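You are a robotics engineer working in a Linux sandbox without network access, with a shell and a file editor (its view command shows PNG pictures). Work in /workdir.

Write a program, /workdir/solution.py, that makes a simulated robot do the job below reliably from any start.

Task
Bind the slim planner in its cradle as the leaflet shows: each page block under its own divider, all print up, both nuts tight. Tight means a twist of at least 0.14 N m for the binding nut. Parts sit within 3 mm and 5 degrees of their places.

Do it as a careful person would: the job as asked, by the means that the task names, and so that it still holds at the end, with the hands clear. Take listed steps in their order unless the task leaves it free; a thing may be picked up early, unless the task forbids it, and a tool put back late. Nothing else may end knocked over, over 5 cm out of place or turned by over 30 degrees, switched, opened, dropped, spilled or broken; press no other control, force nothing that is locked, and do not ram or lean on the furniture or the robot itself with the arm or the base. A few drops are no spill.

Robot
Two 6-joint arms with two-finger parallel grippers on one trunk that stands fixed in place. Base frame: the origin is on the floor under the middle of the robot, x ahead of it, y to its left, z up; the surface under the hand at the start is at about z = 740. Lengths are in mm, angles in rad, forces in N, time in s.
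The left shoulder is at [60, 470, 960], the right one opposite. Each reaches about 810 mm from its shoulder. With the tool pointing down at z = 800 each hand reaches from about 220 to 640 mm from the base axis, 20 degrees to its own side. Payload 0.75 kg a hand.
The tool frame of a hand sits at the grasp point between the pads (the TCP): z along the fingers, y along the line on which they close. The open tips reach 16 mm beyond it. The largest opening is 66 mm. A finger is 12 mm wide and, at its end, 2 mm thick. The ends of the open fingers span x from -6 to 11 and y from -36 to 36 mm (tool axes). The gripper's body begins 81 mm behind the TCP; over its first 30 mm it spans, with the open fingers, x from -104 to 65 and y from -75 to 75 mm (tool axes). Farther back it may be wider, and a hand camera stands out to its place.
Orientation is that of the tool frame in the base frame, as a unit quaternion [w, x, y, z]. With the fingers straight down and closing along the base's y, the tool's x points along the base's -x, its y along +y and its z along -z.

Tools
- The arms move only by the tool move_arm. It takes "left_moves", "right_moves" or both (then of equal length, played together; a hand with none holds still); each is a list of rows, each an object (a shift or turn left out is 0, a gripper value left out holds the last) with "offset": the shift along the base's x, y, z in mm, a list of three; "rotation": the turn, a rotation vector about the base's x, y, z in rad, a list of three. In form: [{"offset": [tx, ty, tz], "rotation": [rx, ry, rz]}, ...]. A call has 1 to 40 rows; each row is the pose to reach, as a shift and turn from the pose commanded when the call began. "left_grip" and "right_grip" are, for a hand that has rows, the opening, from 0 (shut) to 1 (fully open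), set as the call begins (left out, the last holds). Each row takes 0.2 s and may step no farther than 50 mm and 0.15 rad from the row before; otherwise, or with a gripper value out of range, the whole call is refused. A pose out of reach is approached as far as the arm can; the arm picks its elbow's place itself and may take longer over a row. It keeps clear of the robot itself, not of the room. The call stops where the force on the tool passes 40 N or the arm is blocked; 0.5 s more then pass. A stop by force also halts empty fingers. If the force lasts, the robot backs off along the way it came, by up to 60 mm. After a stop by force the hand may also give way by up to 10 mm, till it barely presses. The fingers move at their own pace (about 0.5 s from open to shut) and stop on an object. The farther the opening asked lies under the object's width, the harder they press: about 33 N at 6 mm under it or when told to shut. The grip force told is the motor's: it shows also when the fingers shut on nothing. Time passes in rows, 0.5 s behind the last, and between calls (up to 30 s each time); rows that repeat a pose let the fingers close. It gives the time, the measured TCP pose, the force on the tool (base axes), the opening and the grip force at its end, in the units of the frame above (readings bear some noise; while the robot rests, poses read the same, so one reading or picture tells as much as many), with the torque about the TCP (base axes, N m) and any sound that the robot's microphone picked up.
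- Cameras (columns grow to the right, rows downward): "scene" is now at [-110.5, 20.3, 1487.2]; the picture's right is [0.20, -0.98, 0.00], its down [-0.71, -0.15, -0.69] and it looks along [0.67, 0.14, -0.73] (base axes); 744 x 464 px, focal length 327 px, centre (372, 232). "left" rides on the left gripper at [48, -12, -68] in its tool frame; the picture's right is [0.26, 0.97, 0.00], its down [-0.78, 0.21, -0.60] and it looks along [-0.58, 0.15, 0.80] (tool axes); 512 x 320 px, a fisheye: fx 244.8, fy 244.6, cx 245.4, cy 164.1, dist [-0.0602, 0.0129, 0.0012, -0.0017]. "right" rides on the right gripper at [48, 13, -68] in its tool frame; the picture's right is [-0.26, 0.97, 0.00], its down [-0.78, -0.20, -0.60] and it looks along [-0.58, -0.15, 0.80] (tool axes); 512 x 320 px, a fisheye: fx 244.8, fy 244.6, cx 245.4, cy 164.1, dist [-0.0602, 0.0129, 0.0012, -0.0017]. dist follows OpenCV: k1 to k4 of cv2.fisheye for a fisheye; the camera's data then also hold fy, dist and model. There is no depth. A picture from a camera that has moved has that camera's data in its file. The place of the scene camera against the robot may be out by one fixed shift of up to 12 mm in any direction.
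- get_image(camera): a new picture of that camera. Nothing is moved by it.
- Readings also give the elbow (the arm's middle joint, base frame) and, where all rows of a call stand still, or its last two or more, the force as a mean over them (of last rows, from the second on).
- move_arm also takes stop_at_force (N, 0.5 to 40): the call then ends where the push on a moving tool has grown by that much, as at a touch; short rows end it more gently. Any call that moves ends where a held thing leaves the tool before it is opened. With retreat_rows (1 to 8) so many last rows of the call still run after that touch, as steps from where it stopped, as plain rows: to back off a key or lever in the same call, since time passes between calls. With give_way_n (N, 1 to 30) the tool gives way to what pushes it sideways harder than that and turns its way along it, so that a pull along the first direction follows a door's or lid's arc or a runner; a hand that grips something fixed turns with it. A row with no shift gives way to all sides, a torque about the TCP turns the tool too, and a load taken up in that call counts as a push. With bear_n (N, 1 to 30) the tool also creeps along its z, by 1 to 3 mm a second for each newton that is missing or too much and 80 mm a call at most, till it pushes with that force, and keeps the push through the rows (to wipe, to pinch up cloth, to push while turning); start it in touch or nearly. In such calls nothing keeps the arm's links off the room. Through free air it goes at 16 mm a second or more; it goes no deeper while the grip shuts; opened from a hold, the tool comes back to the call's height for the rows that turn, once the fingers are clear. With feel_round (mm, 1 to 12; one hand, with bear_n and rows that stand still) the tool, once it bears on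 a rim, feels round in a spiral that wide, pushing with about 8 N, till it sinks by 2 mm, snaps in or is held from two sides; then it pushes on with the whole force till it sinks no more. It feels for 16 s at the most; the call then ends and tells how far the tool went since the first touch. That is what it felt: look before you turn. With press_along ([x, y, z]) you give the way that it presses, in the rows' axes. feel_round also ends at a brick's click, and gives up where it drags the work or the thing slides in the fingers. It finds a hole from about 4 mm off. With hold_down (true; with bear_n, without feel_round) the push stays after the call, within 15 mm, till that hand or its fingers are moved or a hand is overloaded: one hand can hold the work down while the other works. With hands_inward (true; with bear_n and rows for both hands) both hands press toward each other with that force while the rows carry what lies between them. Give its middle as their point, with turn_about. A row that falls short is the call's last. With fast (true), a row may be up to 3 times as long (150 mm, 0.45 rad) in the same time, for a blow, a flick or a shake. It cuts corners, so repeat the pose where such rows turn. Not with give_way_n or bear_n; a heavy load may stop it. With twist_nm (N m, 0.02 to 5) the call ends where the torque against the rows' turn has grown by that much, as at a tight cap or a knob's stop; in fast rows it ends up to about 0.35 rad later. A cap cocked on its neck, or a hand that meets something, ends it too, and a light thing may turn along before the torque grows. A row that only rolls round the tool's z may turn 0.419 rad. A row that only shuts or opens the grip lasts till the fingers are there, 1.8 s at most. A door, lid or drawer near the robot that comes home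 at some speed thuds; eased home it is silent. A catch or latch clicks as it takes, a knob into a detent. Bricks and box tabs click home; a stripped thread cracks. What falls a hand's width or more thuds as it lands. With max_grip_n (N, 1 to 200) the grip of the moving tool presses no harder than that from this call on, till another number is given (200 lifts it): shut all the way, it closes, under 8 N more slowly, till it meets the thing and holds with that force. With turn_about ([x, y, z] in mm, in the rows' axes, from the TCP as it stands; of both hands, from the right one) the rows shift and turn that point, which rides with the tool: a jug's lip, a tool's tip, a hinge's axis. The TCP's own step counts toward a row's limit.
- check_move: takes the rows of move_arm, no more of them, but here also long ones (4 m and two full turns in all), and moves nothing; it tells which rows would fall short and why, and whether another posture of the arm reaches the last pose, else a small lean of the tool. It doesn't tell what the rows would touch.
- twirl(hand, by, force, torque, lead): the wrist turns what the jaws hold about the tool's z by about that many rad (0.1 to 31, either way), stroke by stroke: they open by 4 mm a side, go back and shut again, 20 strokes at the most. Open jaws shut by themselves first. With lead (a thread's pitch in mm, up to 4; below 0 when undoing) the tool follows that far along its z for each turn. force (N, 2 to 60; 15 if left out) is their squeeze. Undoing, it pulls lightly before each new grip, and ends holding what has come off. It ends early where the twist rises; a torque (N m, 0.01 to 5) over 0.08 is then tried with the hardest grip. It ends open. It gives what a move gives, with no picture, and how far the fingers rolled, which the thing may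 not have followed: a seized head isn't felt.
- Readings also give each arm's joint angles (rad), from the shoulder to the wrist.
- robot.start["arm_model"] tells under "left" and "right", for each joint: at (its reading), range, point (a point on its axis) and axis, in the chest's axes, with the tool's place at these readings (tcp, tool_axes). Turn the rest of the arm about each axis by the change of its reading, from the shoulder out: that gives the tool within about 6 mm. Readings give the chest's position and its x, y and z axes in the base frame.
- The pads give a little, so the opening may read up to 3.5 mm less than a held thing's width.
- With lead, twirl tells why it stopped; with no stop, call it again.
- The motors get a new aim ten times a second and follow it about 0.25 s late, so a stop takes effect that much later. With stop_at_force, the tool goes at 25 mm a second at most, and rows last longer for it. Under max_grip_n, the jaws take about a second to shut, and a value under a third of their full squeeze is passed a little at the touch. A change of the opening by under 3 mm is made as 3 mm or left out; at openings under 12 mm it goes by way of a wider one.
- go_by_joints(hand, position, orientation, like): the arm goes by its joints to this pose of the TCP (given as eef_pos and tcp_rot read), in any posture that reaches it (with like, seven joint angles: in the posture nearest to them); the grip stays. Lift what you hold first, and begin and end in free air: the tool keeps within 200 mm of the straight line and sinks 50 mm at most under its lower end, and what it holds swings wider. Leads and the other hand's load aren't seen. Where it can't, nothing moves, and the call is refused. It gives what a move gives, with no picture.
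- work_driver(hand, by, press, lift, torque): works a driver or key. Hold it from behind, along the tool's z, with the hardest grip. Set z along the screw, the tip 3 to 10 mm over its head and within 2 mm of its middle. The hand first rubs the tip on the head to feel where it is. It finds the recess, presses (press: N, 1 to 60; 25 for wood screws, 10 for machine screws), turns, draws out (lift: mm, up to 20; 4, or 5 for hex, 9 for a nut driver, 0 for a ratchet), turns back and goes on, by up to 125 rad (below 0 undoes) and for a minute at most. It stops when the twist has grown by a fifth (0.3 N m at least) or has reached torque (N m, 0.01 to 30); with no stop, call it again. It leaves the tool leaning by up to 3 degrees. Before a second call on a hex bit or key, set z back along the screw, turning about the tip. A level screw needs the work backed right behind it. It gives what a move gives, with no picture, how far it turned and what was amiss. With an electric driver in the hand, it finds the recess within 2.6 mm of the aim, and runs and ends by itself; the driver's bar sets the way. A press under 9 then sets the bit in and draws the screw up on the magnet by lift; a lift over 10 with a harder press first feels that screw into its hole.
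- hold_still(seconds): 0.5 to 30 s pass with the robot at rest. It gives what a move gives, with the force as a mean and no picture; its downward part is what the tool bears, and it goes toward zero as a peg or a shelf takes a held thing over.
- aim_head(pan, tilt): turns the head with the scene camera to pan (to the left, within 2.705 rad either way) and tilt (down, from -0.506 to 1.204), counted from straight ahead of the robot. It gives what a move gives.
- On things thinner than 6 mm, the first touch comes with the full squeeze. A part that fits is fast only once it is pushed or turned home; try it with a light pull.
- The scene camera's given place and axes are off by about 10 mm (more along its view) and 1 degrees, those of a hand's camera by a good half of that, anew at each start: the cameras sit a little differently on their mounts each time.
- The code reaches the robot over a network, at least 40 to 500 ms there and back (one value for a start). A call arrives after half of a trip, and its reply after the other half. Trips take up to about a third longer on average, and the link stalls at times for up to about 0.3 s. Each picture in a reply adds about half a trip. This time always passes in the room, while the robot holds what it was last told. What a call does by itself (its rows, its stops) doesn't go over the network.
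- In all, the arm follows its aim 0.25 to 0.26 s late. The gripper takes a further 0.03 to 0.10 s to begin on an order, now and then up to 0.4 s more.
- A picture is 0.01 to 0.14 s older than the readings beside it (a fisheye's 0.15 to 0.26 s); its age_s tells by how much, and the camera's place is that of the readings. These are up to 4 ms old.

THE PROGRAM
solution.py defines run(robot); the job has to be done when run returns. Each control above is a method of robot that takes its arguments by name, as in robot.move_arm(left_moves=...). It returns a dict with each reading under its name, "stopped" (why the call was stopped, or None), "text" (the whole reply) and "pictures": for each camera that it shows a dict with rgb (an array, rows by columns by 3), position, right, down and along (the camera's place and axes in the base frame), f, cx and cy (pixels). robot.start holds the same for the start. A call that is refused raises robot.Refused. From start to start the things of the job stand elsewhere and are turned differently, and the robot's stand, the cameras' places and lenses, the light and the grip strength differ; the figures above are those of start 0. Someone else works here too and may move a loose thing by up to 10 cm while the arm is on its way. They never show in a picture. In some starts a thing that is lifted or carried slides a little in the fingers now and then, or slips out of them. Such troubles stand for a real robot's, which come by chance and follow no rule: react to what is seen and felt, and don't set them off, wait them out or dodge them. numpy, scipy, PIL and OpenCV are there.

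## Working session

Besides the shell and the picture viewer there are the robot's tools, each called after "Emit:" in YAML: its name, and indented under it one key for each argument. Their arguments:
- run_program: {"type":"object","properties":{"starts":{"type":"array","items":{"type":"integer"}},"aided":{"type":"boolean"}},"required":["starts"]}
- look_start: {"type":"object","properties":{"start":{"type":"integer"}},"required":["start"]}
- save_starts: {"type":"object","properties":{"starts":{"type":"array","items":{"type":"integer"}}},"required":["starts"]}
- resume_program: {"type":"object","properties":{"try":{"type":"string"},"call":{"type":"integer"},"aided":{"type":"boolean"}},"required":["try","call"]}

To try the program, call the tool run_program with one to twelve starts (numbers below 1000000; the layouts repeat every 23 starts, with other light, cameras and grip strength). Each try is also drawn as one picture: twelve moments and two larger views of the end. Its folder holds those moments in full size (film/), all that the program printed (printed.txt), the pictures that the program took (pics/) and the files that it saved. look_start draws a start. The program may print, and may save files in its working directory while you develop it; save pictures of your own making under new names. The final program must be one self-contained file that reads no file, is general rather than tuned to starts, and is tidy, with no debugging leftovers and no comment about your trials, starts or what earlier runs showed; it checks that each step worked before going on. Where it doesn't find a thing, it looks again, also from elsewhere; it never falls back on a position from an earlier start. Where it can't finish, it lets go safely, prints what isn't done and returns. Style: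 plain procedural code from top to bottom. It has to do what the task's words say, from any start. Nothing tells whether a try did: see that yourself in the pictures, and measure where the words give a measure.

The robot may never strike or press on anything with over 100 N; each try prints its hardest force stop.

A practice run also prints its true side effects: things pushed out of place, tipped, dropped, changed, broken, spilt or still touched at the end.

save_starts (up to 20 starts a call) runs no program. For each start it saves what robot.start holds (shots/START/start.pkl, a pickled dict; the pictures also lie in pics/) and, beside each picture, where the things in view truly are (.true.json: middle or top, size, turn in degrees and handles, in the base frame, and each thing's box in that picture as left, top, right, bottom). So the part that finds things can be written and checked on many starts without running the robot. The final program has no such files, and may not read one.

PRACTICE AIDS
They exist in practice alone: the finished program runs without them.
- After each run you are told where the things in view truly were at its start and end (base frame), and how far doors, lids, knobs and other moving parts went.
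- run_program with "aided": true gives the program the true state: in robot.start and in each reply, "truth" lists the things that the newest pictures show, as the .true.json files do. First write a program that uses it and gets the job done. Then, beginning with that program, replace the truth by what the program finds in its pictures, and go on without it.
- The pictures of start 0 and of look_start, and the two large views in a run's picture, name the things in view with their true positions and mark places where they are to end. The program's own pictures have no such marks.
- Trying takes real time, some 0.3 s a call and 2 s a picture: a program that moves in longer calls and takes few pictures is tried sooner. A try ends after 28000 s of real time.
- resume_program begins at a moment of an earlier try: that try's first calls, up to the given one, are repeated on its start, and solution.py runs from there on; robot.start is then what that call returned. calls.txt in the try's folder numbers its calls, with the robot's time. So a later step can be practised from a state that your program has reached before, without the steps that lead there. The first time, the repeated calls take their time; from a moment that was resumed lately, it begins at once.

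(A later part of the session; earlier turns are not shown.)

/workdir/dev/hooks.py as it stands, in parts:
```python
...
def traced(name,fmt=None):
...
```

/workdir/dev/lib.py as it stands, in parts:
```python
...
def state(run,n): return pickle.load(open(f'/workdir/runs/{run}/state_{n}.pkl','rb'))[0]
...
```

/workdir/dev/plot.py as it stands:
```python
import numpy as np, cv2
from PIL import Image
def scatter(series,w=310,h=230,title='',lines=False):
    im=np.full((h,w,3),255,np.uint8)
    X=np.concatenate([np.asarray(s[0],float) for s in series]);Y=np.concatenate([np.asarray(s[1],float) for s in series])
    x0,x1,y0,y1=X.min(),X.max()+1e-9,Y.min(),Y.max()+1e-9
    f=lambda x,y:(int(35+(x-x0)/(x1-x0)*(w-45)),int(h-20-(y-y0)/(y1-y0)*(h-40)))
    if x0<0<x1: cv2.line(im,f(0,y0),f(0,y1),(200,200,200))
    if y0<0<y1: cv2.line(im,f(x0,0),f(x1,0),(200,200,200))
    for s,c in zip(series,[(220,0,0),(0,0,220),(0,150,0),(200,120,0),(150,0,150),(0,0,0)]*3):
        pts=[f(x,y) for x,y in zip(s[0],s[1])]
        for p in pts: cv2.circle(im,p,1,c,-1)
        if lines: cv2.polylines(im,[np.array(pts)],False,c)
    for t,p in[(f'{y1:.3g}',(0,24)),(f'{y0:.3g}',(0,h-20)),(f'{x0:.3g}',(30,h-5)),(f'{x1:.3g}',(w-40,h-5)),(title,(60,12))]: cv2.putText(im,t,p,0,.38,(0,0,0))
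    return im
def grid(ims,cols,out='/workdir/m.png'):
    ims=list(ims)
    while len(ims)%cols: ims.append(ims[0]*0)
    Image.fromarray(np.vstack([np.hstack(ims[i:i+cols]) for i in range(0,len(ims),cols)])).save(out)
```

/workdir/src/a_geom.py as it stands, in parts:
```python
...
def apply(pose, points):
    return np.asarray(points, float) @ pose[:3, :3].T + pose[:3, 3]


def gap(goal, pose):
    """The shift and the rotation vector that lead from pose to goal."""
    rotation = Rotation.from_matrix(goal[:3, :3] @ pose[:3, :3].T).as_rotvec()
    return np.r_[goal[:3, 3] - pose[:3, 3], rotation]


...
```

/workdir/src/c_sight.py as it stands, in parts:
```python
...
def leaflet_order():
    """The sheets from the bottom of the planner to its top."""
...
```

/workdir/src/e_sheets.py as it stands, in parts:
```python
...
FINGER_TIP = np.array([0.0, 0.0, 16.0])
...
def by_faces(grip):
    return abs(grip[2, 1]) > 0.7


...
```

```bash
cd /workdir && cat src/f_nuts.py
```

```text
# ---------------------------------------------------------------- putting the nuts on

NUT_OPENING, NUT_GRIP_N, CARRY_PITCH = 31, 22, 0.58
LEAD_IN = 5.0


def off_posts(work, places):
    posts = apply(work.back.pose, work.back.holes)
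    return np.all([np.linalg.norm((places - post)[..., :2], axis=-1) > 6 for post in posts], axis=0)


def loose_spots(work, view, middle, reach):
    """Places near middle at which a view shows what may be a loose nut: on the board, the table or the planner."""
    def beside(places):
        rays = (view.camera[:3, 3] - places) / (view.camera[2, 3] - places[..., 2:])
        hidden = [covers(work.back, places + height * rays, 8) for height in (0, 30, 60)]
        return near_board(work, places) & ~np.any(hidden + [covers(bar, places, 4) for bar in rest_bars(work)], axis=0)

    def on_top(places):
        return covers(work.back, places) & off_posts(work, places)

    return [spot for floor, allowed in ((work.board.pose, beside), (stack_top(work), on_top))
            for spot in brass_spots(view, np.r_[middle[:2], floor[2, 3] + NUT_HEIGHT / 2], reach, allowed)[:4]]


def nut_near(work, view, middle, reach):
    """The pose of a loose nut within reach of middle, with its z pointing up and its x downhill; or None."""
    see_mat(view, work.board)
    note_nuts(work, view)
    for spot in loose_spots(work, view, middle, reach):
        for floor in dict.fromkeys(floor_at(work, spot + [x, y, 0]) for x, y in ((0, 0), (8, -8), (-8, 8), (8, 8))):
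            pose = see_nut(view, spot, floor)
            if pose is not None and off_posts(work, pose[:3, 3]):
                axis = pose[:3, 2] * np.sign(pose[2, 2])
                lean = np.arccos(min(axis[2], 1))
                return shift(*pose[:3, 3]) @ turn('z', np.arctan2(axis[1], axis[0])) @ turn('y', lean * (lean > 0.15))
    return None


def find_nut(work):
    """Looks for a loose nut from the head and then closely; failing that, all over the board from the hands."""
    middle = work.board.pose[:3, 3]
    spots = (spot for view in head_views(work) for spot in loose_spots(work, view, middle, 500))
    all_over = (middle + [x, y, 0] for y in (-360, -240, -120, 120, 240, 360) for x in (-80, 100))
    for spot in itertools.chain(spots, all_over):
        for view in close_views(work, shift(*spot)):
            nut = nut_near(work, view, spot, 90)
            if nut is not None:
                return nut
    raise Trouble('a nut is not to be found')


def nut_grips(nut):
    """Ways to take a nut across its knurl, as (pitch, mm off its middle, the tool's pose in its axes).

    With a pitch of CARRY_PITCH against its axis it can go straight to a post; with the others it is first laid flat."""
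    depth = 13.5 - 0.6 * (NUT_RADIUS * np.sin(tilt(nut)) + NUT_HEIGHT / 2 * (np.cos(tilt(nut)) - 1))
    faces = (np.eye(4), turn('y', np.pi)) if tilt(nut) > 1.2 else (np.eye(4),)
    pitches = CARRY_PITCH, 0.3, 0, -0.3, -0.6, -1.0, 1.0
    for pitch, face, angle in itertools.product(pitches, faces, np.arange(36) * np.pi / 18):
        grip = face @ turn('z', angle) @ leaning(pitch)
        tool = nut @ grip
        if abs(tool[2, 1]) < 0.12 and abs(tool[2, 0]) < 0.6 and tool[2, 2] < 0:
            for aside in (0,) if pitch == CARRY_PITCH else (0, 2.5, -2.5):
                place = shift(2.9 * tool[2, 0] - 3.7 + aside, 0, -0.8 * abs(aside * tool[2, 0]) - depth)
                yield pitch, aside, grip @ place


def plan_nut(work, nut):
    """The arm, pitch and grip to take a nut with: of those with the best pitch, the one that leaves most room."""
    things = [thing for thing in obstacles(work) if np.linalg.norm((thing.pose - nut)[:2, 3]) > 17 or thing.length > 24]
    things.append(box(work.board.pose @ shift(z=-1), MAT_LENGTH + 2 * BOARD_RIM, MAT_WIDTH + 2 * BOARD_RIM))
    things = [thing for thing in things if not (covers(thing, nut[:3, 3], -3) and thing.pose[2, 3] < nut[2, 3] + 2)]
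    for pitch, grips in itertools.groupby(nut_grips(nut), key=lambda way: way[0]):
        ways = [(room_for(arm, nut @ grip, things) - 0.4 * abs(aside), arm, grip)
                for _, aside, grip in grips for arm in work.arms
                if all(in_reach(arm, shift(z=z) @ nut @ grip, 0.08) for z in (0, 30))
                and is_clear(nut @ grip, NUT_OPENING, things)]
        if ways:
            _, arm, grip = max(ways, key=lambda way: way[0])
            return arm, pitch, grip
    raise Trouble('no grip reaches a nut')


def room_for(arm, tool, things):
    """A mark for how much a pose can be missed by, with the fingers still clear and the joints within their range."""
    clear = sum(is_clear(shift(*size * spoke) @ tool, NUT_OPENING, things) for size in (3, 6) for spoke in SPOKES[::7])
    joints = joints_for(arm, tool)
    return clear + 4 * min(np.min(joints - JOINT_LOW), np.min(JOINT_HIGH - joints), 0.4) - 0.3 * abs(joints[3])


def approach_nut(work):
    """Brings an open hand just over a loose nut, wherever that lies now.

    Gives the arm, the nut's pose, the pitch, and the tool's pose to grip it in."""
    nut = None
    for _ in range(8):
        nut = find_nut(work) if nut is None else nut
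        arm, pitch, grip = plan_nut(work, nut)
        tool = nut @ grip
        open_hand(arm, NUT_OPENING + 16)
        hover(work, arm, shift(z=32) @ tool)
        for height in (14, None):
            before, nut = nut, nut_near(work, look(arm), nut[:3, 3], 20)
            if nut is None or np.linalg.norm(nut[:3, 3] - before[:3, 3]) > 8 or abs(nut[:3, 2] @ before[:3, 2]) < 0.98:
                break
            tool = shift(*nut[:3, 3] - before[:3, 3]) @ tool
            if height is None:
                return arm, nut, pitch, tool
            open_hand(arm, NUT_OPENING)
            travel(arm, shift(z=height) @ tool)
            settle(arm, shift(z=height) @ tool, (1.2, 3, 0.02, 0.05))
    raise Trouble('a nut does not stay in place')


def checked_nut(arm, held, view):
    """The pose of the held nut in the tool's axes. Seen along its bore, it shows a tilt only if that is large."""
    guess = tool_pose(arm) @ held
    fit = fit_nut(view, guess, [2, 0.5, 2, 0.001, 0.001, 0.001])
    if fit.share < 0.85:
        slid = [fit_nut(view, guess @ (shift(x, 0, z) @ turn('y', pitch)), [2, 0.5, 2, 0.02, 0.1, 0.001])
                for pitch in (0, -0.3, 0.3, -0.6, 0.6) for x in (0, -3, 3) for z in (0, -3)]
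        fit = max([fit] + slid, key=lambda fit: fit.share)
    if not 15 < arm.opening < 22 or fit.share < 0.5:
        raise Trouble('the nut slipped out')
    return inverse(tool_pose(arm)) @ fit.pose


def take_nut(arm, nut, pitch, tool):
    """Grips the nut under the hand and lifts it. Gives its pose in the tool's axes, its x toward the camera's side."""
    travel(arm, tool)
    settle(arm, tool, (1.0, 0.8, 0.015, 0.05))
    close_hand(arm, NUT_GRIP_N)
    held = shift(*apply(inverse(tool_pose(arm)), nut[:3, 3]) * [1, 0, 1]) @ inverse(leaning(pitch))
    rise(arm, tool_pose(arm)[2, 3] + 25)
    return checked_nut(arm, held, look(arm))


def lay_flat(work, arm, held, pitch):
    """Lays the held nut down flat on a free patch of the board that the arm reaches well."""
    things = obstacles(work) + work.nuts
    places = [work.board.pose[:3, 3] + [x, arm.side * y, 0] for x in (40, 20, 60, 0) for y in (250, 170, 300, 210)]
    for place, angle in itertools.product(places, (0.5, -0.5, 0.9, -0.9)):
        tool = turn('z', bearing(arm, shift(*place)) + angle + np.pi * (pitch < 0)) @ leaning(np.clip(pitch, -0.6, 0.6))
        rest_tilt = tilt(tool @ held)
        height = NUT_RADIUS * np.sin(rest_tilt) + NUT_HEIGHT / 2 * np.cos(rest_tilt) + 1
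        tool = shift(*place + [0, 0, height] - (tool @ held)[:3, 3]) @ tool
        free = not any(covers(thing, place, 24) for thing in things)
        if free and in_reach(arm, tool) and is_clear(tool, NUT_OPENING, things):
            carry(arm, shift(z=20) @ tool, apply(held, NUT_RADIUS * SPOKES), things)
            travel(arm, tool, step=6)
            settle(arm, tool, (3, 1.2, 0.03, 0.1))
            open_hand(arm, NUT_OPENING)
            return rise(arm)
    raise Trouble('there is no room to lay a nut down')


def dip(arm, held, touch):
    """Lines the held nut up over the pose touch and lowers it lightly past that. Gives its hold, and a view of it."""
    above = up_the_arc(arm, touch, 5)
    travel(arm, shift(z=18) @ above @ inverse(held), step=8)
    travel(arm, shift(z=2) @ above @ inverse(held), step=4)
    for _ in range(3):
        settle(arm, above, (0.35, 1.5, 0.025, 0.1), held, 25, on_arc=True)
        before, held = held, checked_nut(arm, held, look(arm))
        if np.linalg.norm((tool_pose(arm) @ (held - before))[:2, 3]) < 0.4:
            break
    lower_by_shoulder(arm, (tool_pose(arm) @ held - touch)[2, 3] + LEAD_IN + 2)
    view = look(arm)
    return checked_nut(arm, held, view), view


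def carry_turn(arm, tip):
    return turn('z', bearing(arm, tip) + 0.45 * arm.side)


def start_on_post(work, arm, held, tip):
    """Dips the held nut over a post, at slightly different places, until the tip is in its bore; then lets go."""
    for x, y in ((0, 0), (-1.2, 0), (1.2, 0), (0, -1.1), (0, 1.1), (-2.3, 0), (2.3, 0)):
        touch = tip @ carry_turn(arm, tip) @ shift(x, y, NUT_HEIGHT / 2)
        if not in_reach(arm, shift(z=25) @ touch @ inverse(held), 0.06) or not 0.2 < np.pi - tilt(held) < 0.85:
            raise Trouble('the nut has slid in the fingers')
        if (x, y) == (0, 0):
            carry(arm, shift(z=30) @ touch @ inverse(held), apply(held, NUT_RADIUS * SPOKES), obstacles(work))
        else:
            hover(work, arm, shift(z=30) @ touch @ inverse(held))
        held, view = dip(arm, checked_nut(arm, held, look(arm)), touch)
        nut = tool_pose(arm) @ held
        sunk = (touch - nut)[2, 3]
        if DEBUG: print('   dip', (x, y), (nut - tip)[:3, 3], round(tip_in_bore(view, nut), 2), held[:3, 3], round(np.degrees(tilt(nut))))
        if sunk > np.interp(tip_in_bore(view, nut), (0.4, 0.9), (3.5, 0.2)) and np.linalg.norm((tip - nut)[:2, 3]) < 3:
            return open_hand(arm, NUT_OPENING)
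        lower_by_shoulder(arm, -12)
    raise Trouble('the nut does not go onto the post')


def nut_on_post(view, tip):
    """The middle of the nut that a view shows on a post, or None."""
    guesses = [tip @ shift(x, y, z) for z in (1, -4) for x, y in ((0, 0), (2, 0), (-2, 0), (0, 2), (0, -2))]
    fits = [fit_nut(view, guess, [1.5, 1.5, 2, 0.002, 0.002, 0.001]) for guess in guesses]
    fit = max(fits, key=lambda fit: fit.share)
    off = fit.pose[:3, 3] - tip[:3, 3]
    if DEBUG: print('   on post', off.round(1), round(fit.share, 2), round(nut_likeness(view, fit.pose), 2))
    is_there = fit.share > 0.55 and nut_likeness(view, fit.pose) > 0.3 and np.hypot(*off[:2]) < 4.5
    return shift(*fit.pose[:3, 3]) if is_there else None


def bare_tip(work, arm, post):
    """The tip of a post as seen from where this hand brings a nut to it, or None if a nut is on it."""
    tip = tip_of(arm, post)
    open_hand(arm, NUT_OPENING + 16)
    for height in (26, 50, 36):
        hover(work, arm, tip @ carry_turn(arm, tip) @ shift(z=height) @ leaning(CARRY_PITCH) @ shift(-2, 0, -13))
        view = look(arm)
        if nut_on_post(view, tip) is not None:
            return None
        if see_tip(view, tip) is not None:
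            return see_tip(view, tip)
    follow_planner(work, arm)
    raise Trouble('a post is not to be seen')


def put_nut_on(work, post):
    """Fetches a loose nut and sets it on a post, unless one is there."""
    arm = work.arms[1]
    for _ in range(TRIES):
        try:
            tip, seen_by = bare_tip(work, arm, post), arm
            if tip is None:
                return
            arm, nut, pitch, tool = approach_nut(work)
            if pitch != CARRY_PITCH:
                lay_flat(work, arm, take_nut(arm, nut, pitch, tool), pitch)
            elif arm is seen_by:
                start_on_post(work, arm, take_nut(arm, nut, pitch, tool), tip)
        except Trouble as trouble:
            recover(work, trouble)
    raise Trouble('a nut could not be put on its post')


# ---------------------------------------------------------------- tightening the nuts
# The far post is beyond the reach of upright fingers. So they lean, and swing round the post with the nut between them.

TURN_PITCH, TURN_POINT = 0.6, (4.5, 0.0, 15.0)
TURN_GRIP_N, TIGHT_NM, RUN_DOWN = 25, 0.21, 36.0


def turning_pose(arm, nut, angle):
    return nut @ turn('z', bearing(arm, nut) + np.pi + angle) @ leaning(-TURN_PITCH) @ shift(*np.negative(TURN_POINT))


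def widest_swing(arm, nut):
    """How far the hand can swing round a nut to either side."""
    return max((swing for swing in np.arange(0, 1.26, 0.05)
                if all(in_reach(arm, turning_pose(arm, nut @ shift(z=z), side * swing), 0.17)
                       for side in (-1, 1) for z in (-6, 20))), default=0)


def swing_round(arm, nut, start, end, wait=0, **grip):
    """Swings the hand round a nut, after waiting some rows for the fingers.

    The aims depend on the nut alone, so swings repeat closely."""
    angles = np.linspace(start, end, int(abs(end - start) / 0.135) + 2)
    path = [joints_within_reach(arm, turning_pose(arm, nut, angle)) for angle in angles]
    send(arm, [arm.aim] * wait + aims_along(arm, path, 0.83), **grip)


def twists_on_swing(arm, nut, swing, stops, **first):
    """Swings the hand clockwise round a nut. Gives the twist (N m) about the post at so many stops on the way."""
    twists, angles = [], np.linspace(swing, -swing, stops + 1)
    for start, end in zip(angles, angles[1:]):
        swing_round(arm, nut, start, end, **({} if twists else first))
        twists.append(-np.dot(arm.reply[arm.name + '_wrist_torque'], tool_pose(arm)[:3, 2]) / np.cos(TURN_PITCH))
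    return np.array(twists)


def stroke(arm, nut, swing, force, stops):
    """Grips the nut and turns it by one swing, bearing down so as not to lift the planner; lets go and swings back.

    Gives the twists on the way."""
    settle(arm, turning_pose(arm, nut, swing), (2.5, 2.5, 0.05, 0.2))
    twists = twists_on_swing(arm, shift(z=-2.5) @ nut, swing, stops, wait=4, **grip_order(arm, 0, force))
    if not 15 < arm.opening < 22:
        raise Trouble('the fingers missed the nut')
    swing_round(arm, nut, -swing, swing, wait=2 if stops == 1 else 5, **grip_order(arm, NUT_OPENING))
    return twists


def screw_down(work, post):
    """Runs the nut on a post down, and on until it slips in the fingers at a twist well over what counts as tight."""
    arm = max(work.arms, key=lambda arm: widest_swing(arm, tip_of(arm, work.back.holes[1])))
    follow_planner(work, arm)
    tip = tip_of(arm, post)
    swing, nut, peaks = widest_swing(arm, tip), shift(z=-2) @ tip, []
    open_hand(arm, NUT_OPENING)
    hover(work, arm, shift(z=20) @ turning_pose(arm, tip, swing))
    idle = np.median(twists_on_swing(arm, shift(z=20) @ tip, swing, 5))
    swing_round(arm, shift(z=20) @ tip, -swing, swing)
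    for count in range(int(RUN_DOWN / swing) + 6):
        if count % 2 == 0:
            seen = nut_on_post(look(arm), at_height(nut, tip[2, 3]))
            if seen is not None:
                nut = seen if count == 0 or np.linalg.norm((seen - nut)[:2, 3]) > 3 else at_height(nut, seen[2, 3])
        if count == 0:
            travel(arm, shift(z=2) @ turning_pose(arm, nut, swing), step=6)
            settle(arm, turning_pose(arm, nut, swing), (1.2, 1.3, 0.025, 0.1), tries=15)
        nearly_down = peaks or nut[2, 3] < tip[2, 3] - 3.8 or 2 * swing * count > RUN_DOWN
        stops = int(swing / 0.085) if nearly_down or count == 0 else 1
        twists = stroke(arm, nut, swing, TURN_GRIP_N + 6 * (len(peaks) > 2), stops) - idle
        if DEBUG: print('   stroke', count, round(idle, 2), twists.max().round(2), end=';')
        peaks += [twists.max()] * int(twists.max() > 0.7 * TIGHT_NM)
        if np.sum(np.greater(peaks, TIGHT_NM)) >= 2:
            break
    else:
        raise Trouble('a nut does not get tight')
    seen = nut_on_post(look(arm), at_height(nut, tip[2, 3]))
    rise(arm)
    if (nut if seen is None else seen)[2, 3] > tip[2, 3] - 1.2:
        raise Trouble('a nut binds before it is down on the cover')
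```

```bash
cd /workdir && cat dev/hooks.py dev/lib.py dev/exp.py dev/full.py dev/t54.py dev/edit.py; diff -rq src src_bak_041; ls runs | tail -40
```

```text
# ===== development hooks (not part of the final program)
import pickle, time, traceback, os, copy
from PIL import Image
np.set_printoptions(precision=2, suppress=True, linewidth=200)
class Disk:
    def __init__(s,n): s.n=n
    def append(s,x):
        with open(s.n,'ab') as f: pickle.dump(x,f)
MOVES=Disk('moves.pks'); LOG=Disk('log.pks'); TAG=['']; CALLS=[0]
def dump():
    import resource; print('END calls',CALLS[0],'rss',resource.getrusage(resource.RUSAGE_SELF).ru_maxrss//1024,'cpu',round(time.process_time()),'wall',round(time.time()-T0),'recoveries',FAILS[0])
T0=time.time()
def truths(reply): return reply.get('truth') or []
_look=look
def look(arm):
    v=_look(arm)
    LOG.append(dict(kind='view',tag=TAG[0],call=CALLS[0],arm=arm.name,pic=v.lens,joints=v.joints,opening=v.opening,zero=arm.zero.copy(),mount=arm.mount.copy()))
    return v
class Spy:
    def __init__(s,robot): s.r=robot; s.start=robot.start; s.Refused=robot.Refused; s.truth=None
    def __getattr__(s,n):
        f=getattr(s.r,n)
        def g(*a,**k):
            CALLS[0]+=1; r=f(*a,**k)
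            if r.get('truth'): s.truth=r['truth']
            if n=='move_arm': MOVES.append(dict(tag=TAG[0],call=CALLS[0],reply={k:v for k,v in r.items() if k not in('pictures','truth','text')}))
            if n=='get_image' and k.get('camera')=='scene': LOG.append(dict(kind='scene',tag=TAG[0],call=CALLS[0],pic=r['pictures']['scene']))
            t=r.get('text','')
            for line in t.split('\n'):
                if any(w in line.lower() for w in('sound','heard','thud','click','crack')): print('   SOUND',CALLS[0],line[:200])
            return r
        return g
_send=send; AIMS=Disk('aims.pks')
def send(arm,aims,**k):
    before=arm.joints.copy(),arm.aim.copy()
    try: _send(arm,aims,**k)
    finally: AIMS.append(dict(call=CALLS[0],tag=TAG[0],arm=arm.name,before=before[0],aim0=before[1],aims=np.array(aims),joints=arm.joints.copy(),aim=arm.aim.copy(),opening=arm.opening,grip=k.get(arm.name+'_grip')))
def save_state(w,name):
    keep=[(a,a.robot) for a in w.arms]; r=w.robot; w.robot=None
    for a in w.arms: a.robot=None; a.reply={k:v for k,v in a.reply.items() if k not in('pictures',)}
    pickle.dump((w,CALLS[0]),open(f'state_{name}.pkl','wb')); print('STATE',name,f'({time.time()-T0:.0f}s)',end=' ')
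    w.robot=r
    for a,x in keep: a.robot=x
def load_state(robot,path):
    w,CALLS[0]=pickle.load(open(path,'rb')); w.robot=robot
    for a in w.arms: a.robot=robot
    return w
def six(p):
    g=gap(p,np.eye(4)); return np.r_[g[:3],np.degrees(g[3:])]
def true_of(robot,kind,near):
    c=[t for t in (robot.truth or []) if kind in t['name']]
    return min(c,key=lambda t:np.linalg.norm(np.array(t['centre'][:2])-near[:2])) if c else None
job=run
def run(robot):
    robot=Spy(robot)
    import sys
    out=sys.stdout; sys.stdout=open('trace.txt','w',buffering=1)
    try: main(robot)
    except Abort as e: print('ABORT',e)
    except Exception: traceback.print_exc(file=sys.stdout)
    dump(); sys.stdout.close(); sys.stdout=out
    lines=open('trace.txt').read().split('\n')
    print('\n'.join([l[l.index('Trying')-7:][:90] for l in lines if 'Trying again' in l][:6]+[l[-150:] for l in lines[-4:] if l and 'Trying' not in l and 'stroke' not in l]))
def traced(name,fmt=None):
    f=globals()[name]
    def g(*a,**k):
        old=TAG[0]; TAG[0]=name
        try: r=f(*a,**k)
        finally: TAG[0]=old
        if fmt:
            try: print(f'  [{CALLS[0]}] {name}',fmt(r,*a,**k))
            except Exception as e: print('fmt',name,repr(e))
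        return r
    globals()[name]=g
traced('approach',lambda r,w,s:f'{r[0].name} tip {apply(r[1],FINGER_TIP)[[0,2]]} rest {None if r[2] is None else six(r[2])[[0,1,5]].round()}')
_see_held=see_held
def see_held(a,s,h,m=0.):
    old=TAG[0]; TAG[0]=old+' see_held'; r=_see_held(a,s,h,m); TAG[0]=old
    if r is None: print(f'  [{CALLS[0]}] {old} LOST open {a.opening}')
    elif np.abs(six(inverse(h)@r)).max()>2: print(f'  [{CALLS[0]}] {old} slid {six(inverse(h)@r).round(1)} open {a.opening}')
    return r
traced('start_on_posts',lambda r,a,s,h,t:f'{r[1]} {six(inverse(t)@tool_pose(a)@r[0]@shift(0,s.holes[0,1],-s.thickness)).round(1)}')
traced('see_planner',lambda r,w,a,g:f'{None if r is None else six(inverse(g)@r)}')
traced('relocate',lambda r,w,s:f'{six(s.pose)}')
traced('shows_on_stack'); traced('lower_on_posts'); traced('lay_down',lambda r,*a:'')
_settle=settle
def settle(arm,goal,tol,held=np.eye(4),tries=10,**k):
    c=CALLS[0]; r=_settle(arm,goal,tol,held,tries,**k)
    if not r: print(f'  [{CALLS[0]}] settle failed',tol,six(inverse(goal)@tool_pose(arm)@held))
    return r
def resume(robot,path):
    w=load_state(robot,path)
    for a in w.arms: take_reading(a,robot.start)
    return w
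def crop_log(tag): TAG[0]=tag
def tr(robot,*names,near=None):
    print('   TRUE',' | '.join(f"{t['name'][-9:]} {t['centre']} yaw {t['yaw']} tilt {t['tilt']} z {t['foot_top_z']}"+''.join(f' {k}={v}' for k,v in t.items() if k not in('name','centre','size','yaw','tilt','foot_top_z')) for t in robot.truth or [] if any(n in t['name'] for n in names) and (near is None or np.hypot(t['centre'][0]-near[0],t['centre'][1]-near[1])<45)))
traced('find_nut',lambda r,w:f'{six(r)}')
traced('approach_nut',lambda r,w:f'{r[0].name} {r[1][:3,3]} tilt {np.degrees(tilt(r[1])):.0f} pitch {r[2]} heading {np.degrees(heading(r[3])):.0f} j {joints_for(r[0],r[3])}')
for n in ('start_on_post','screw_down','take_nut','lay_flat','put_nut_on'): traced(n)
traced('press_down'); traced('let_go')

def checkpoint(name,label):
    f=globals()[name]
    def g(w,*a):
        save_state(w,f'{CALLS[0]}'); print(label(w,*a)); return f(w,*a)
    globals()[name]=g
checkpoint('bind_sheet',lambda w,s:s.name); checkpoint('put_nut_on',lambda w,p:f'nut {p[0]}'); checkpoint('screw_down',lambda w,p:f'screw {p[0]}')
def cal_debug(sightings,errors): print('   calib',len(sightings),np.median(np.abs(errors)).round(2),np.percentile(np.abs(errors),90).round(2),'z',np.mean([s.pose[2,3]-s.thickness for _,s,_ in sightings]).round(1))

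class Abort(Exception): pass
_recover=recover; FAILS=[0]; MAXFAIL=[9]
def recover(w,t):
    FAILS[0]+=1; print(f'[{CALLS[0]}]',end=' ')
    if FAILS[0]>MAXFAIL[0]: raise Abort(str(t))
    _recover(w,t)
def go_on(w):
    for sheet in list(w.loose): bind_sheet(w,sheet)
    posts=w.back.holes[::-1]
    for post in posts: put_nut_on(w,post)
    for post in [*posts,posts[0]]: persist(w,tighten,post)
    for a in w.arms: let_go(w,a); park(a)
import glob,sys,pickle,time
sys.path.insert(0,'/workdir/dev')
exec(''.join(open(f).read() for f in sorted(glob.glob('/workdir/src/*.py'))))
from PIL import Image
from plot import grid, scatter
np.set_printoptions(precision=2,suppress=True,linewidth=200)
START=pickle.load(open('/workdir/shots/0/start.pkl','rb'))
def new_arm(name): return make_arm(SimpleNamespace(start=START),name)
def old_view(arm,e):
    take_reading(arm,e['prev']); v=make_view(e['pic'],tool_pose(arm)@arm.mount); v.arm,v.joints,v.opening=arm,arm.joints.copy(),arm.opening; mask_fingers(v); return v
def old_pics(s): return [e for e in pickle.load(open(f'/workdir/runs/009_start{s}/log.pkl','rb')) if e['kind']=='pic']
def draw(view,items,k=1,mask=True,crop=None):
    im=view.rgb.copy()
    if mask: im[...,2]+=60*(1-view.clear)
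    im=np.clip(im,0,255).astype(np.uint8)
    if k!=1: im=cv2.resize(im,None,fx=k,fy=k,interpolation=cv2.INTER_CUBIC)
    for P,c in items:
        for u in project(view,apply(inverse(view.camera),P)).reshape(-1,2):
            u=np.round((u+.5)*k-.5).astype(int)
            if 0<=u[0]<im.shape[1] and 0<=u[1]<im.shape[0]: im[u[1],u[0]]=c
    return im
def ortho(view,pose,L=90,W=45,k=5,pts=None):
    x,y=np.meshgrid(np.arange(-L,L,1/k),np.arange(W,-W,-1/k))
    px=project(view,apply(inverse(view.camera)@pose,np.stack([x,y,0*x],-1))).astype(np.float32)
    o=np.clip(cv2.remap(view.rgb,px[...,0],px[...,1],cv2.INTER_CUBIC),0,255).astype(np.uint8)
    if pts is not None:
        for p in pts: cv2.circle(o,(int(round((p[0]+L)*k)),int(round((W-p[1])*k))),1,(255,0,0),-1)
    return o
def entries(run,name='log'):
    import os
    if os.path.exists(f'/workdir/runs/{run}/{name}.pkl'):
        yield from pickle.load(open(f'/workdir/runs/{run}/{name}.pkl','rb')); return
    f=open(f'/workdir/runs/{run}/{name}.pks','rb')
    while True:
        try: yield pickle.load(f)
        except EOFError: return
def view_of(e):
    arm=new_arm(e['arm']); arm.zero,arm.mount,arm.joints,arm.opening=e['zero'],e['mount'],e['joints'],e['opening']
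    v=make_view(e['pic'],tool_pose(arm)@arm.mount); v.arm,v.joints,v.opening,v.tag,v.call=arm,e['joints'],e['opening'],e['tag'],e['call']; mask_fingers(v); return v
def load_views(run,a=0,b=10**9): return [view_of(e) for e in entries(run) if e['kind']=='view' and a<=e['call']<=b]
def state(run,n): return pickle.load(open(f'/workdir/runs/{run}/state_{n}.pkl','rb'))[0]
def lab(im,t):
    im=np.ascontiguousarray(im); cv2.putText(im,t,(4,14),0,.5,(255,255,0)); return im
import json
def pic_of(run,name):
    j=json.load(open(f'/workdir/runs/{run}/pics/{name}.json')); j['rgb']=np.array(Image.open(f'/workdir/runs/{run}/pics/{name}.png').convert('RGB')); return j
def scene_of(pic):
    camera=shift(*pic['position']); camera[:3,:3]=Rotation.from_matrix(np.c_[pic['right'],pic['down'],pic['along']]).as_matrix()
    return make_view(pic,camera)
def main(robot):
    global TURN_PITCH
    arms=[make_arm(robot,n) for n in('left','right')]
    for arm in arms: jump(arm, shift(330, 400 * arm.side, 950) @ turn('z', np.pi) @ leaning(0))
    arm=arms[0]
    def path(nut,a,b): return aims_along(arm,[joints_within_reach(arm,turning_pose(arm,nut,x)) for x in np.linspace(a,b,int(abs(b-a)/0.135)+2)])
    def where(nut): 
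        return (apply(tool_pose(arm),TURN_POINT)-nut[:3,3]).round(1)
    for TURN_PITCH,nut,sw in ((0.52,shift(535,21,845),0.7),(0.6,shift(535,21,845),0.8),(0.6,shift(435,21,845),1.25)):
        jump(arm,turning_pose(arm,shift(z=60)@nut,-sw)); travel(arm,turning_pose(arm,nut,-sw))
        send(arm,path(nut,-sw,sw))
        print('CASE',TURN_PITCH,nut[0,3])
        for k in range(3):
            out=[where(nut)]
            send(arm,[arm.aim]*2,left_grip=0.28); out.append(where(nut))
            P=path(nut,sw,-sw); n=len(P)//2
            if k==0:
                for part in (P[:2],P[2:n],P[n:n+2],P[n+2:]): send(arm,part); out.append(where(nut))
            else: send(arm,P); out.append(where(nut))
            send(arm,[arm.aim]*2,left_grip=0.47); out.append(where(nut))
            send(arm,path(nut,-sw,sw))
            print(*out)
    print('x\nx\nx\nx')
def main(robot):
    global DEBUG; DEBUG=cal_debug
    job(robot)
    print('SUMMARY calls',CALLS[0])
exec(open('/workdir/dev/lib.py').read())
def six(p):
    g=gap(p,np.eye(4)); return np.r_[g[:3],np.degrees(g[3:])]
for run,st,calls in(('039_start16',221,(343,363)),('039_start17',173,(244,264,271,278,284))):
    w=state(run,st); sh=w.loose[0]
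    for v in load_views(run,calls[0],calls[-1]):
        if v.call not in calls: continue
        t=time.time(); out=[]
        for i,pl in enumerate(slanted_planes(w)+[w.back.pose@shift(z=z) for z in(8,20,38)]):
            pose,sc=search(v,sh,pl,40,.3); f=sight(v,sh,pl,40,.3,LOOSE,None,0.4)
            if f: out.append((f.share+f.holes,i,sc,f))
        out.sort(key=lambda o:-o[0]); print(run,v.call,round(time.time()-t,1))
        for o in out[:4]: print('   ',o[1],'%.2f %.2f %.2f'%(o[2],o[3].share,o[3].holes),six(o[3].pose).round())
def edit(name, pairs):
    p='/workdir/src/'+name; t=open(p).read()
    for a,b in pairs:
        if isinstance(a,tuple):
            i=t.index(a[0]); j=t.index(a[1],i); t=t[:i]+b+t[j:]
        else:
            assert t.count(a)==1,(name,t.count(a),a)
            t=t.replace(a,b)
    open(p,'w').write(t)
Files src/a_geom.py and src_bak_041/a_geom.py differ
Files src/b_arm.py and src_bak_041/b_arm.py differ
Files src/c_sight.py and src_bak_041/c_sight.py differ
Files src/d_setup.py and src_bak_041/d_setup.py differ
Files src/e_sheets.py and src_bak_041/e_sheets.py differ
Files src/f_nuts.py and src_bak_041/f_nuts.py differ
037_start6
038_start3
038_start5
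038_start6
039_start10
039_start12
039_start14
039_start15
039_start16
039_start17
039_start18
039_start19
039_start4
039_start7
039_start8
039_start9
040_start20
040_start21
040_start22
040_start46
040_start48
040_start49
040_start51
040_start52
040_start57
040_start59
040_start61
040_start63
041_start70
041_start73
041_start76
041_start77
041_start78
041_start79
041_start81
041_start83
041_start85
041_start87
041_start88
041_start90
```

```bash
cd /workdir && diff src_bak_041/e_sheets.py src/e_sheets.py | grep '^<' | head -190; python3 dev/sheet.py 2>&1 | head -3; cat dev/sheet.py; ls runs/041_start73/pics | tail -40 | tr '\n' ' '
```

```text
<     fingers = FINGER_POINTS + [0, opening / 2, 0]
<     points = np.r_[apply(tool, np.r_[fingers, fingers * [1, -1, 1]]), body - [0, 0, 4]]
<     for grip in edge_grips(sheet, pose[2, 3] - floor_at(work, pose[:3, 3])):
<             if in_reach(arm, pose @ grip, 0.04) and is_clear(pose @ grip, FULL_OPENING, things):
<             and in_reach(arm, tool, 0.08) and in_reach(arm, at_height(tool, TRAVEL_Z), 0.08))
< def best_rest(work, arm, sheet, grip, rests):
<     """The one of these rests to which this grip carries the sheet with the least motion, or None."""
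<     things, start = obstacles(work, sheet), joints_within_reach(arm, sheet.pose @ grip)
<     rests = [rest for rest in rests if in_reach(arm, rest @ grip) and is_clear(rest @ grip, FULL_OPENING, things)]
<     return min(rests, key=lambda rest: np.abs(joints_for(arm, rest @ grip) - start).sum(), default=None)
<     """The arm and grip to take a sheet with, and the rest to bring it to if it cannot go straight to the posts."""
<             return arm, grip, None
<     rests = free_rests(work, sheet)
<     for arm, grip in ways:
<         rest = best_rest(work, arm, sheet, grip, rests)
<         if rest is not None:
<             return arm, grip, rest
<     raise Trouble(f'no grip reaches the {sheet.name}')
<     """The pose of a sheet that lies level or, failing that, aslant; None if it is not seen."""
<     level_fit, free_fit = (sight(view, sheet, guess, reach, swing, sigma, allowed) for sigma in (LYING, LOOSE))
<     if free_fit and (not level_fit or tilt(free_fit.pose) > 0.03 or abs((free_fit.pose - level_fit.pose)[2, 3]) > 2):
<         return free_fit.pose
<     return level_fit and level(level_fit.pose)
< def relocate(work, sheet):
<     """Looks for a sheet from the head, and then closely."""
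<     for view in head_views(work):
<         guesses = [search(view, sheet, at_height(work.board.pose, SHEET_Z), 450, np.pi, allowed),
<                    search(view, sheet, work.back.pose @ shift(z=POST_HEIGHT - 10), 60, np.pi, allowed)]
<         for pose, score in sorted(guesses, key=lambda guess: -guess[1]):
<             for close in close_views(work, pose) if score > 0.3 else ():
<                 for height in (0, -10, 10):
<                     found = see_lying(close, sheet, shift(z=height) @ pose, 50, np.pi, allowed)
<                     if found is not None:
<                         sheet.pose = found
<                         return
<     for _ in range(6):
<         arm, grip, rest = plan_move(work, sheet)
<         if arm.opening < FULL_OPENING - 2:
<             open_hand(arm, FULL_OPENING)
<         hover(work, arm, shift(z=45) @ sheet.pose @ grip)
<             found = see_lying(view, sheet, sheet.pose, 24, 0.3)
<             if found is None:
<             moved, sheet.pose = np.linalg.norm(gap(found, sheet.pose) * [1, 1, 1, 80, 80, 80]) > 10, found
<                 return arm, grip, rest
<             above = reachable(arm, shift(z=height) @ sheet.pose @ grip, 0)
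<     raise Trouble(f'the {sheet.name} does not stay in place')
<     guess = tool_pose(arm) @ held
<     fit = fit_sheet(view, sheet, guess, IN_HAND, (7, 4, 3, 2))
<         fits = [fit_sheet(view, sheet, guess @ (shift(x, 0, z) @ turn('y', pitch)), IN_HAND)
<     if margin and fit_sheet(view, sheet, guess, 0.002 * np.array(IN_HAND), (2,)).share > max(fit.share - margin, 0.55):
<     return inverse(tool_pose(arm)) @ fit.pose if fit.share > 0.55 else None
<     travel(arm, sheet.pose @ grip)
<     if abs(arm.opening - sheet.width) > 3:
<         raise Trouble(f'the fingers did not get the {sheet.name} by its edges')
< def lay_down(work, arm, sheet, grip, held, rest):
<     """Lays the held sheet on a pair of rests and lets go."""
<     hover(work, arm, shift(z=35) @ rest @ grip)
<     tool = reachable(arm, shift(*(rest[:3, 3] - (rest @ grip @ held)[:3, 3]) * [1, 1, 0]) @ rest @ grip, 0)
<     open_hand(arm, FULL_OPENING)
<     sheet.pose = at_height(level(tool_pose(arm) @ held), rest[2, 3])
<         hover(work, arm, shift(z=25) @ tips @ inverse(held @ holes))
<             arm, grip, rest = approach(work, sheet)
<             held = take(arm, sheet, grip)
<             if rest is None:
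<                 brought_by = arm
<                 thread(work, arm, sheet, held)
<                 lay_down(work, arm, sheet, grip, held, rest)
Traceback (most recent call last):
  File "/workdir/dev/sheet.py", line 3, in <module>
    run=sys.argv[1]; names=sys.argv[2:]
import sys,numpy as np,cv2
from PIL import Image
run=sys.argv[1]; names=sys.argv[2:]
import glob
ims=[]
for n in names:
    f=glob.glob(f'/workdir/runs/{run}/pics/{int(n):03d}_*.png')[0]
    im=cv2.resize(np.array(Image.open(f).convert('RGB')),(512,320)); cv2.putText(im,f.split('/')[-1],(4,14),0,.5,(255,255,0)); ims.append(im)
while len(ims)%3: ims.append(ims[0]*0)
Image.fromarray(np.vstack([np.hstack(ims[i:i+3]) for i in range(0,len(ims),3)])).save('/workdir/m.png')
884_left.json 884_left.png 889_scene.json 889_scene.png 894_left.json 894_left.png 900_left.json 900_left.png 905_scene.json 905_scene.png 910_left.json 910_left.png 917_left.json 917_left.png 926_left.json 926_left.png 931_scene.json 931_scene.png 936_left.json 936_left.png 943_left.json 943_left.png 949_scene.json 949_scene.png 954_left.json 954_left.png 960_left.json 960_left.png 966_scene.json 966_scene.png 971_left.json 971_left.png 977_left.json 977_left.png 986_left.json 986_left.png 991_scene.json 991_scene.png 996_left.json 996_left.png 
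```

```bash
cd /workdir && python3 - <<'E'
import re
p='dev/hooks.py'; t=open(p).read()
t=t.replace("""    w,CALLS[0]=pickle.load(open(path,'rb')); w.robot=robot
""","""    w,CALLS[0]=pickle.load(open(path,'rb')); w.robot=robot; upgrade(w)
""")
t=t.replace("def load_state(","""def upgrade(w):
    new={s.name:s for s in leaflet_order()}
    for s in [w.back]+w.loose+w.bound:
        pose=s.pose; s.__dict__.update(new[s.name].__dict__); s.pose=pose
def load_state(""")
t=t.replace("""traced('approach',lambda r,w,s:f'{r[0].name} tip {apply(r[1],FINGER_TIP)[[0,2]]} rest {None if r[2] is None else six(r[2])[[0,1,5]].round()}')""",
"""traced('approach',lambda r,w,s:f'{r.arm.name} at {six(s.pose).round()} tip {apply(r.grip,FINGER_TIP).round()} faces {by_faces(r.grip)} rest {None if r.rest is None else (six(r.rest)[[0,1,5]].round(),six(r.stance).round())}')
traced('drag_nearer',lambda r,w,s:'')""")
open(p,'w').write(t)
p='dev/lib.py'; t=open(p).read()
t=t.replace("""def state(run,n): return pickle.load(open(f'/workdir/runs/{run}/state_{n}.pkl','rb'))[0]""","""def state(run,n):
    w=pickle.load(open(f'/workdir/runs/{run}/state_{n}.pkl','rb'))[0]
    new={s.name:s for s in leaflet_order()}
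    for s in [w.back]+w.loose+w.bound:
        pose=s.pose; s.__dict__.update(new[s.name].__dict__); s.pose=pose
    return w
def six(p):
    g=gap(p,np.eye(4)); return np.r_[g[:3],np.degrees(g[3:])]""")
open(p,'w').write(t)
E
ls runs/040_start20 runs/039_start16 runs/039_start17| tr '\n' ' '; grep -v stroke runs/040_start20/trace.txt | cut -c1-170 | head -70
```

```text
runs/039_start16: aims.pks calls.txt film film.png log.pks moves.pks pics printed.txt solution.py state_130.pkl state_175.pkl state_221.pkl trace.txt  runs/039_start17: aims.pks calls.txt film film.png log.pks moves.pks pics printed.txt solution.py state_130.pkl state_173.pkl trace.txt  runs/040_start20: aims.pks calls.txt film film.png log.pks moves.pks pics printed.txt solution.py state_1099.pkl state_130.pkl state_175.pkl state_239.pkl state_310.pkl state_354.pkl state_407.pkl state_448.pkl state_545.pkl state_584.pkl state_650.pkl state_709.pkl state_783.pkl state_936.pkl trace.txt    calib 63 0.41 1.16 z 758.5
   calib 72 0.43 1.09 z 758.9
   calib 72 0.4 1.02 z 758.9
  [121] see_planner [0.35 0.04 1.23 0.   0.   0.05]
  [130] see_planner [-0.15 -0.05  0.46  0.    0.   -0.06]
STATE 130 (244s) pink block
  [139] approach right tip [ 6.  -9.5] rest None
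  [157] start_on_posts True [-0.6 -1.  -7.8 -1.1 -1.1 -0.3]
   on stack pink block [ 0.  0.  0. -0.] 0.76 0.07    touch 0.4
STATE 175 (322s) pink divider
  [184] approach left tip [ 6.  -5.5] rest None
  [222] start_on_posts True [-1.4  0.8 -6.4  1.6  1.1 -0. ]
  [225] lower_on_posts slid [ 0.   0.1  0.3  0.1 -2.1 -0. ] open 50.1
   on stack pink divider [ 0.  2.  0. -0.] 0.58 0.08    touch -0.7
STATE 239 (431s) yellow block
  [249] approach left tip [-6.  -9.5] rest [481. 307.   0.]
  [264] lay_down 
  [274] approach left tip [ 6.  -9.5] rest None
  [295] start_on_posts True [-1.2  1.  -7.4  1.7 -0.4 -0.1]
   on stack yellow block [ 0.  0.  0. -0.] 0.77 0.02    touch -1.0
STATE 310 (559s) yellow divider
  [319] approach right tip [13.  -5.5] rest None
  [340] start_on_posts True [-2.  -1.4 -9.8 -0.9  0.9 -0. ]
   on stack yellow divider [ 0.  0.  0. -0.] 0.75 0.1    touch -0.1
STATE 354 (629s) green block
  [363] approach left tip [ 6.  -9.5] rest None
  [393] start_on_posts True [-1.2  1.1 -7.   0.7  1.1  0.1]
   on stack green block [ 0.  0.  0. -0.] 0.9 0.02    touch -1.1
STATE 407 (710s) green divider
  [417] approach right tip [-14.   -5.5] rest None
  [436] start_on_posts True [-0.3 -1.1 -6.7 -0.5  0.6  0.1]
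   on stack green divider [ 0.  0.  0. -0.] 0.89 0.13    touch -0.2
STATE 448 (781s) blue block
  [460] approach left tip [24.   -8.79] rest [ 481.  217. -180.]
  [471] settle failed (1.3, 1.0, 0.015, 0.02) [ 1.11 -0.27 -1.79  0.85 -0.43 -0.49]
  [482] lay_down slid [ 0.1 -0.1  0.8 -2.5 -0.2 -0. ] open 50.4
  [489] settle failed (2.5, 1.5, 0.03, 0.03) [ 1.51  0.74 -1.06 -0.33 -0.66  0.57]
  [491] lay_down 
  [500] approach left tip [ 6.  -9.5] rest None
  [533] start_on_posts True [-0.2  1.  -7.9  1.8  0.1  0.1]
   on stack blue block [ 0.  0.  0. -0.] 0.86 0.01    touch -1.3
STATE 545 (975s) blue divider
  [554] approach left tip [ 6.  -5.5] rest None
  [573] start_on_posts True [-0.5  0.6 -7.5  0.9  0.9  0.4]
   on stack blue divider [ 0.  0.  0. -0.] 0.79 0.21    touch -1.2
STATE 584 (1055s) front cover
  [594] approach right tip [-60.    -6.17] rest [ 483. -113.    0.]
  [610] lay_down 
  [618] approach right tip [ 6.  -5.5] rest None
  [639] start_on_posts True [-0.8 -1.  -7.5 -1.1  0.6  0.1]
   on stack front cover [ 0.  0.  0. -0.] 0.73 -0.0    touch -0.7
STATE 650 (1213s) nut 50.0
   on post [ 0.1 -2.2  2. ] 0.33 -0.39
  [664] find_nut [ 651.97 -359.37  759.11    0.      0.    -79.46]
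  [676] approach_nut right [ 651.69 -359.01  757.7 ] tilt 0 pitch 0.58 heading 41 j [0.08 0.85 1.37 0.64 0.57 1.96]
   dip (0, 0) [0.5  0.3  3.29] 1.01 [ 2.03  0.23 13.08] 1
   on post [0.3 0.3 3.9] 1.0 0.77
STATE 709 (1329s) nut -50.0
   on post [ 0.1 -1.1  1.5] 0.33 -0.54
  [724] find_nut [ 484.85 -356.87  759.37   -0.     -0.    -99.72]
  [741] find_nut [ 550.37 -309.1   759.36   -0.     -0.   -108.86]
  [753] approach_nut right [ 550.41 -309.12  757.55] tilt 0 pitch 0.58 heading 91 j [0.1  0.83 1.42 0.67 1.02 1.19]
   dip (0, 0) [-0.2  -0.16  3.22] 1.0 [ 1.55  0.21 14.54] 0
   on post [0.4 0.3 3.5] 1.0 0.76
STATE 783 (1470s) screw 50.0
  [793] see_planner [ 0.93  0.35 -3.16  0.    0.   -0.3 ]
   on post [-0.   0.2  0.8] 0.93 0.76
STATE 936 (2956s) screw -50.0
  [945] see_planner [ 0.96  0.39 -2.96  0.    0.   -0.45]
   on post [0.5 0.1 0.4] 0.97 0.82
```

```bash
cd /workdir && ls runs/041_start73/pics | grep png | awk -F_ '$1>500 && $1<640' | tr '\n' ' '; cat runs/041_start73/printed.txt | head -20; cat dev/t67.py | head -40; cat dev/t66.py | head -40
```

```text
501_right.png 510_right.png 513_right.png 518_right.png 533_left.png 536_left.png 552_left.png 561_left.png 566_scene.png 571_left.png 578_left.png 585_scene.png 590_left.png 597_left.png 603_scene.png 608_left.png 614_left.png 623_left.png 629_scene.png 634_left.png Trying again: the right arm did not get through: stopped in row 5 (right hand): the held thing left the tool; the commanded pose is now the measured one.
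Trying again: the left arm did not get through: stopped in row 5 (left hand): the held thing left the tool; the commanded pose is now the measured one.
Trying again: the blue block is not to be found.
Trying again: the blue block is not to be found.
Trying again: the blue block is not to be found.
Trying again: the blue block is not to be found.
Trying again: the blue block is not to be found.
Trying again: the blue block is not to be found.
Trying again: the blue block is not to be found.
Trying again: the blue block is not to be found.
Trying again: the blue block is not to be found.
Trying again: the blue block is not to be found.
Trying again: the blue block is not to be found.
Stopped: the blue block could not be put on the posts. Not done: blue block, blue divider, front cover, putting the nuts on, tightening the nuts.
exec(open('/workdir/dev/lib.py').read())
import os
out=[]
for r in sorted(x for x in os.listdir('runs') if x[:3] in('039','040'))[int(sys.argv[1])::2]:
    st=sorted(int(f[6:-4]) for f in os.listdir(f'runs/{r}') if f.startswith('state_'))
    w=state(r,st[0]); S=leaflet_order()
    for s,o in zip(S,[w.back]+w.loose): s.pose=o.pose
    for e in entries(r):
        if e['kind']!='view' or e['call']<st[0]-16 or not e['tag'] in('approach','see_planner'): continue
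        if e['tag']=='see_planner' and e['call']>st[0]: continue
        v=view_of(e); t=tool_pose(v.arm)
        s=min(S[1:] if e['tag']=='approach' else S[:1],key=lambda s:np.linalg.norm((s.pose-t)[:2,3]))
        f=sight(v,s,s.pose,24,.1,LYING)
        if f: out.append((r,e['call'],s.name,print_share(v,s,f.pose)))
pickle.dump(out,open(f'p{sys.argv[1]}.pkl','wb'))
exec(open('/workdir/dev/lib.py').read())
import os
st=sorted(int(f[6:-4]) for f in os.listdir('runs/040_start20') if f.startswith('state_'))
w=state('040_start20',st[6]); sh=w.loose[0]; print(sh.name,sh.pose[:3,3]); base=sh.pose.copy()
for z in (0,-7):
  print('z',z)
  for dx in (-20,-10,0,10,20,30,40):
    row=''
    for yaw in (-0.3,-0.15,0,0.15,0.3):
      for dy in (-40,-20,0,20,40):
        sh.pose=shift(dx,dy,z)@base@turn('z',yaw)
        g=next(ways_to_take(w,sh,sh.pose),None); row+='.' if g is None else g[0].name[0]
      row+=' '
    print(dx,row)
```

```bash
cd /workdir && python3 dev/sheet.py 041_start73 533 536 552 561 566 571 578 590 597
```

```text
(no output)
```

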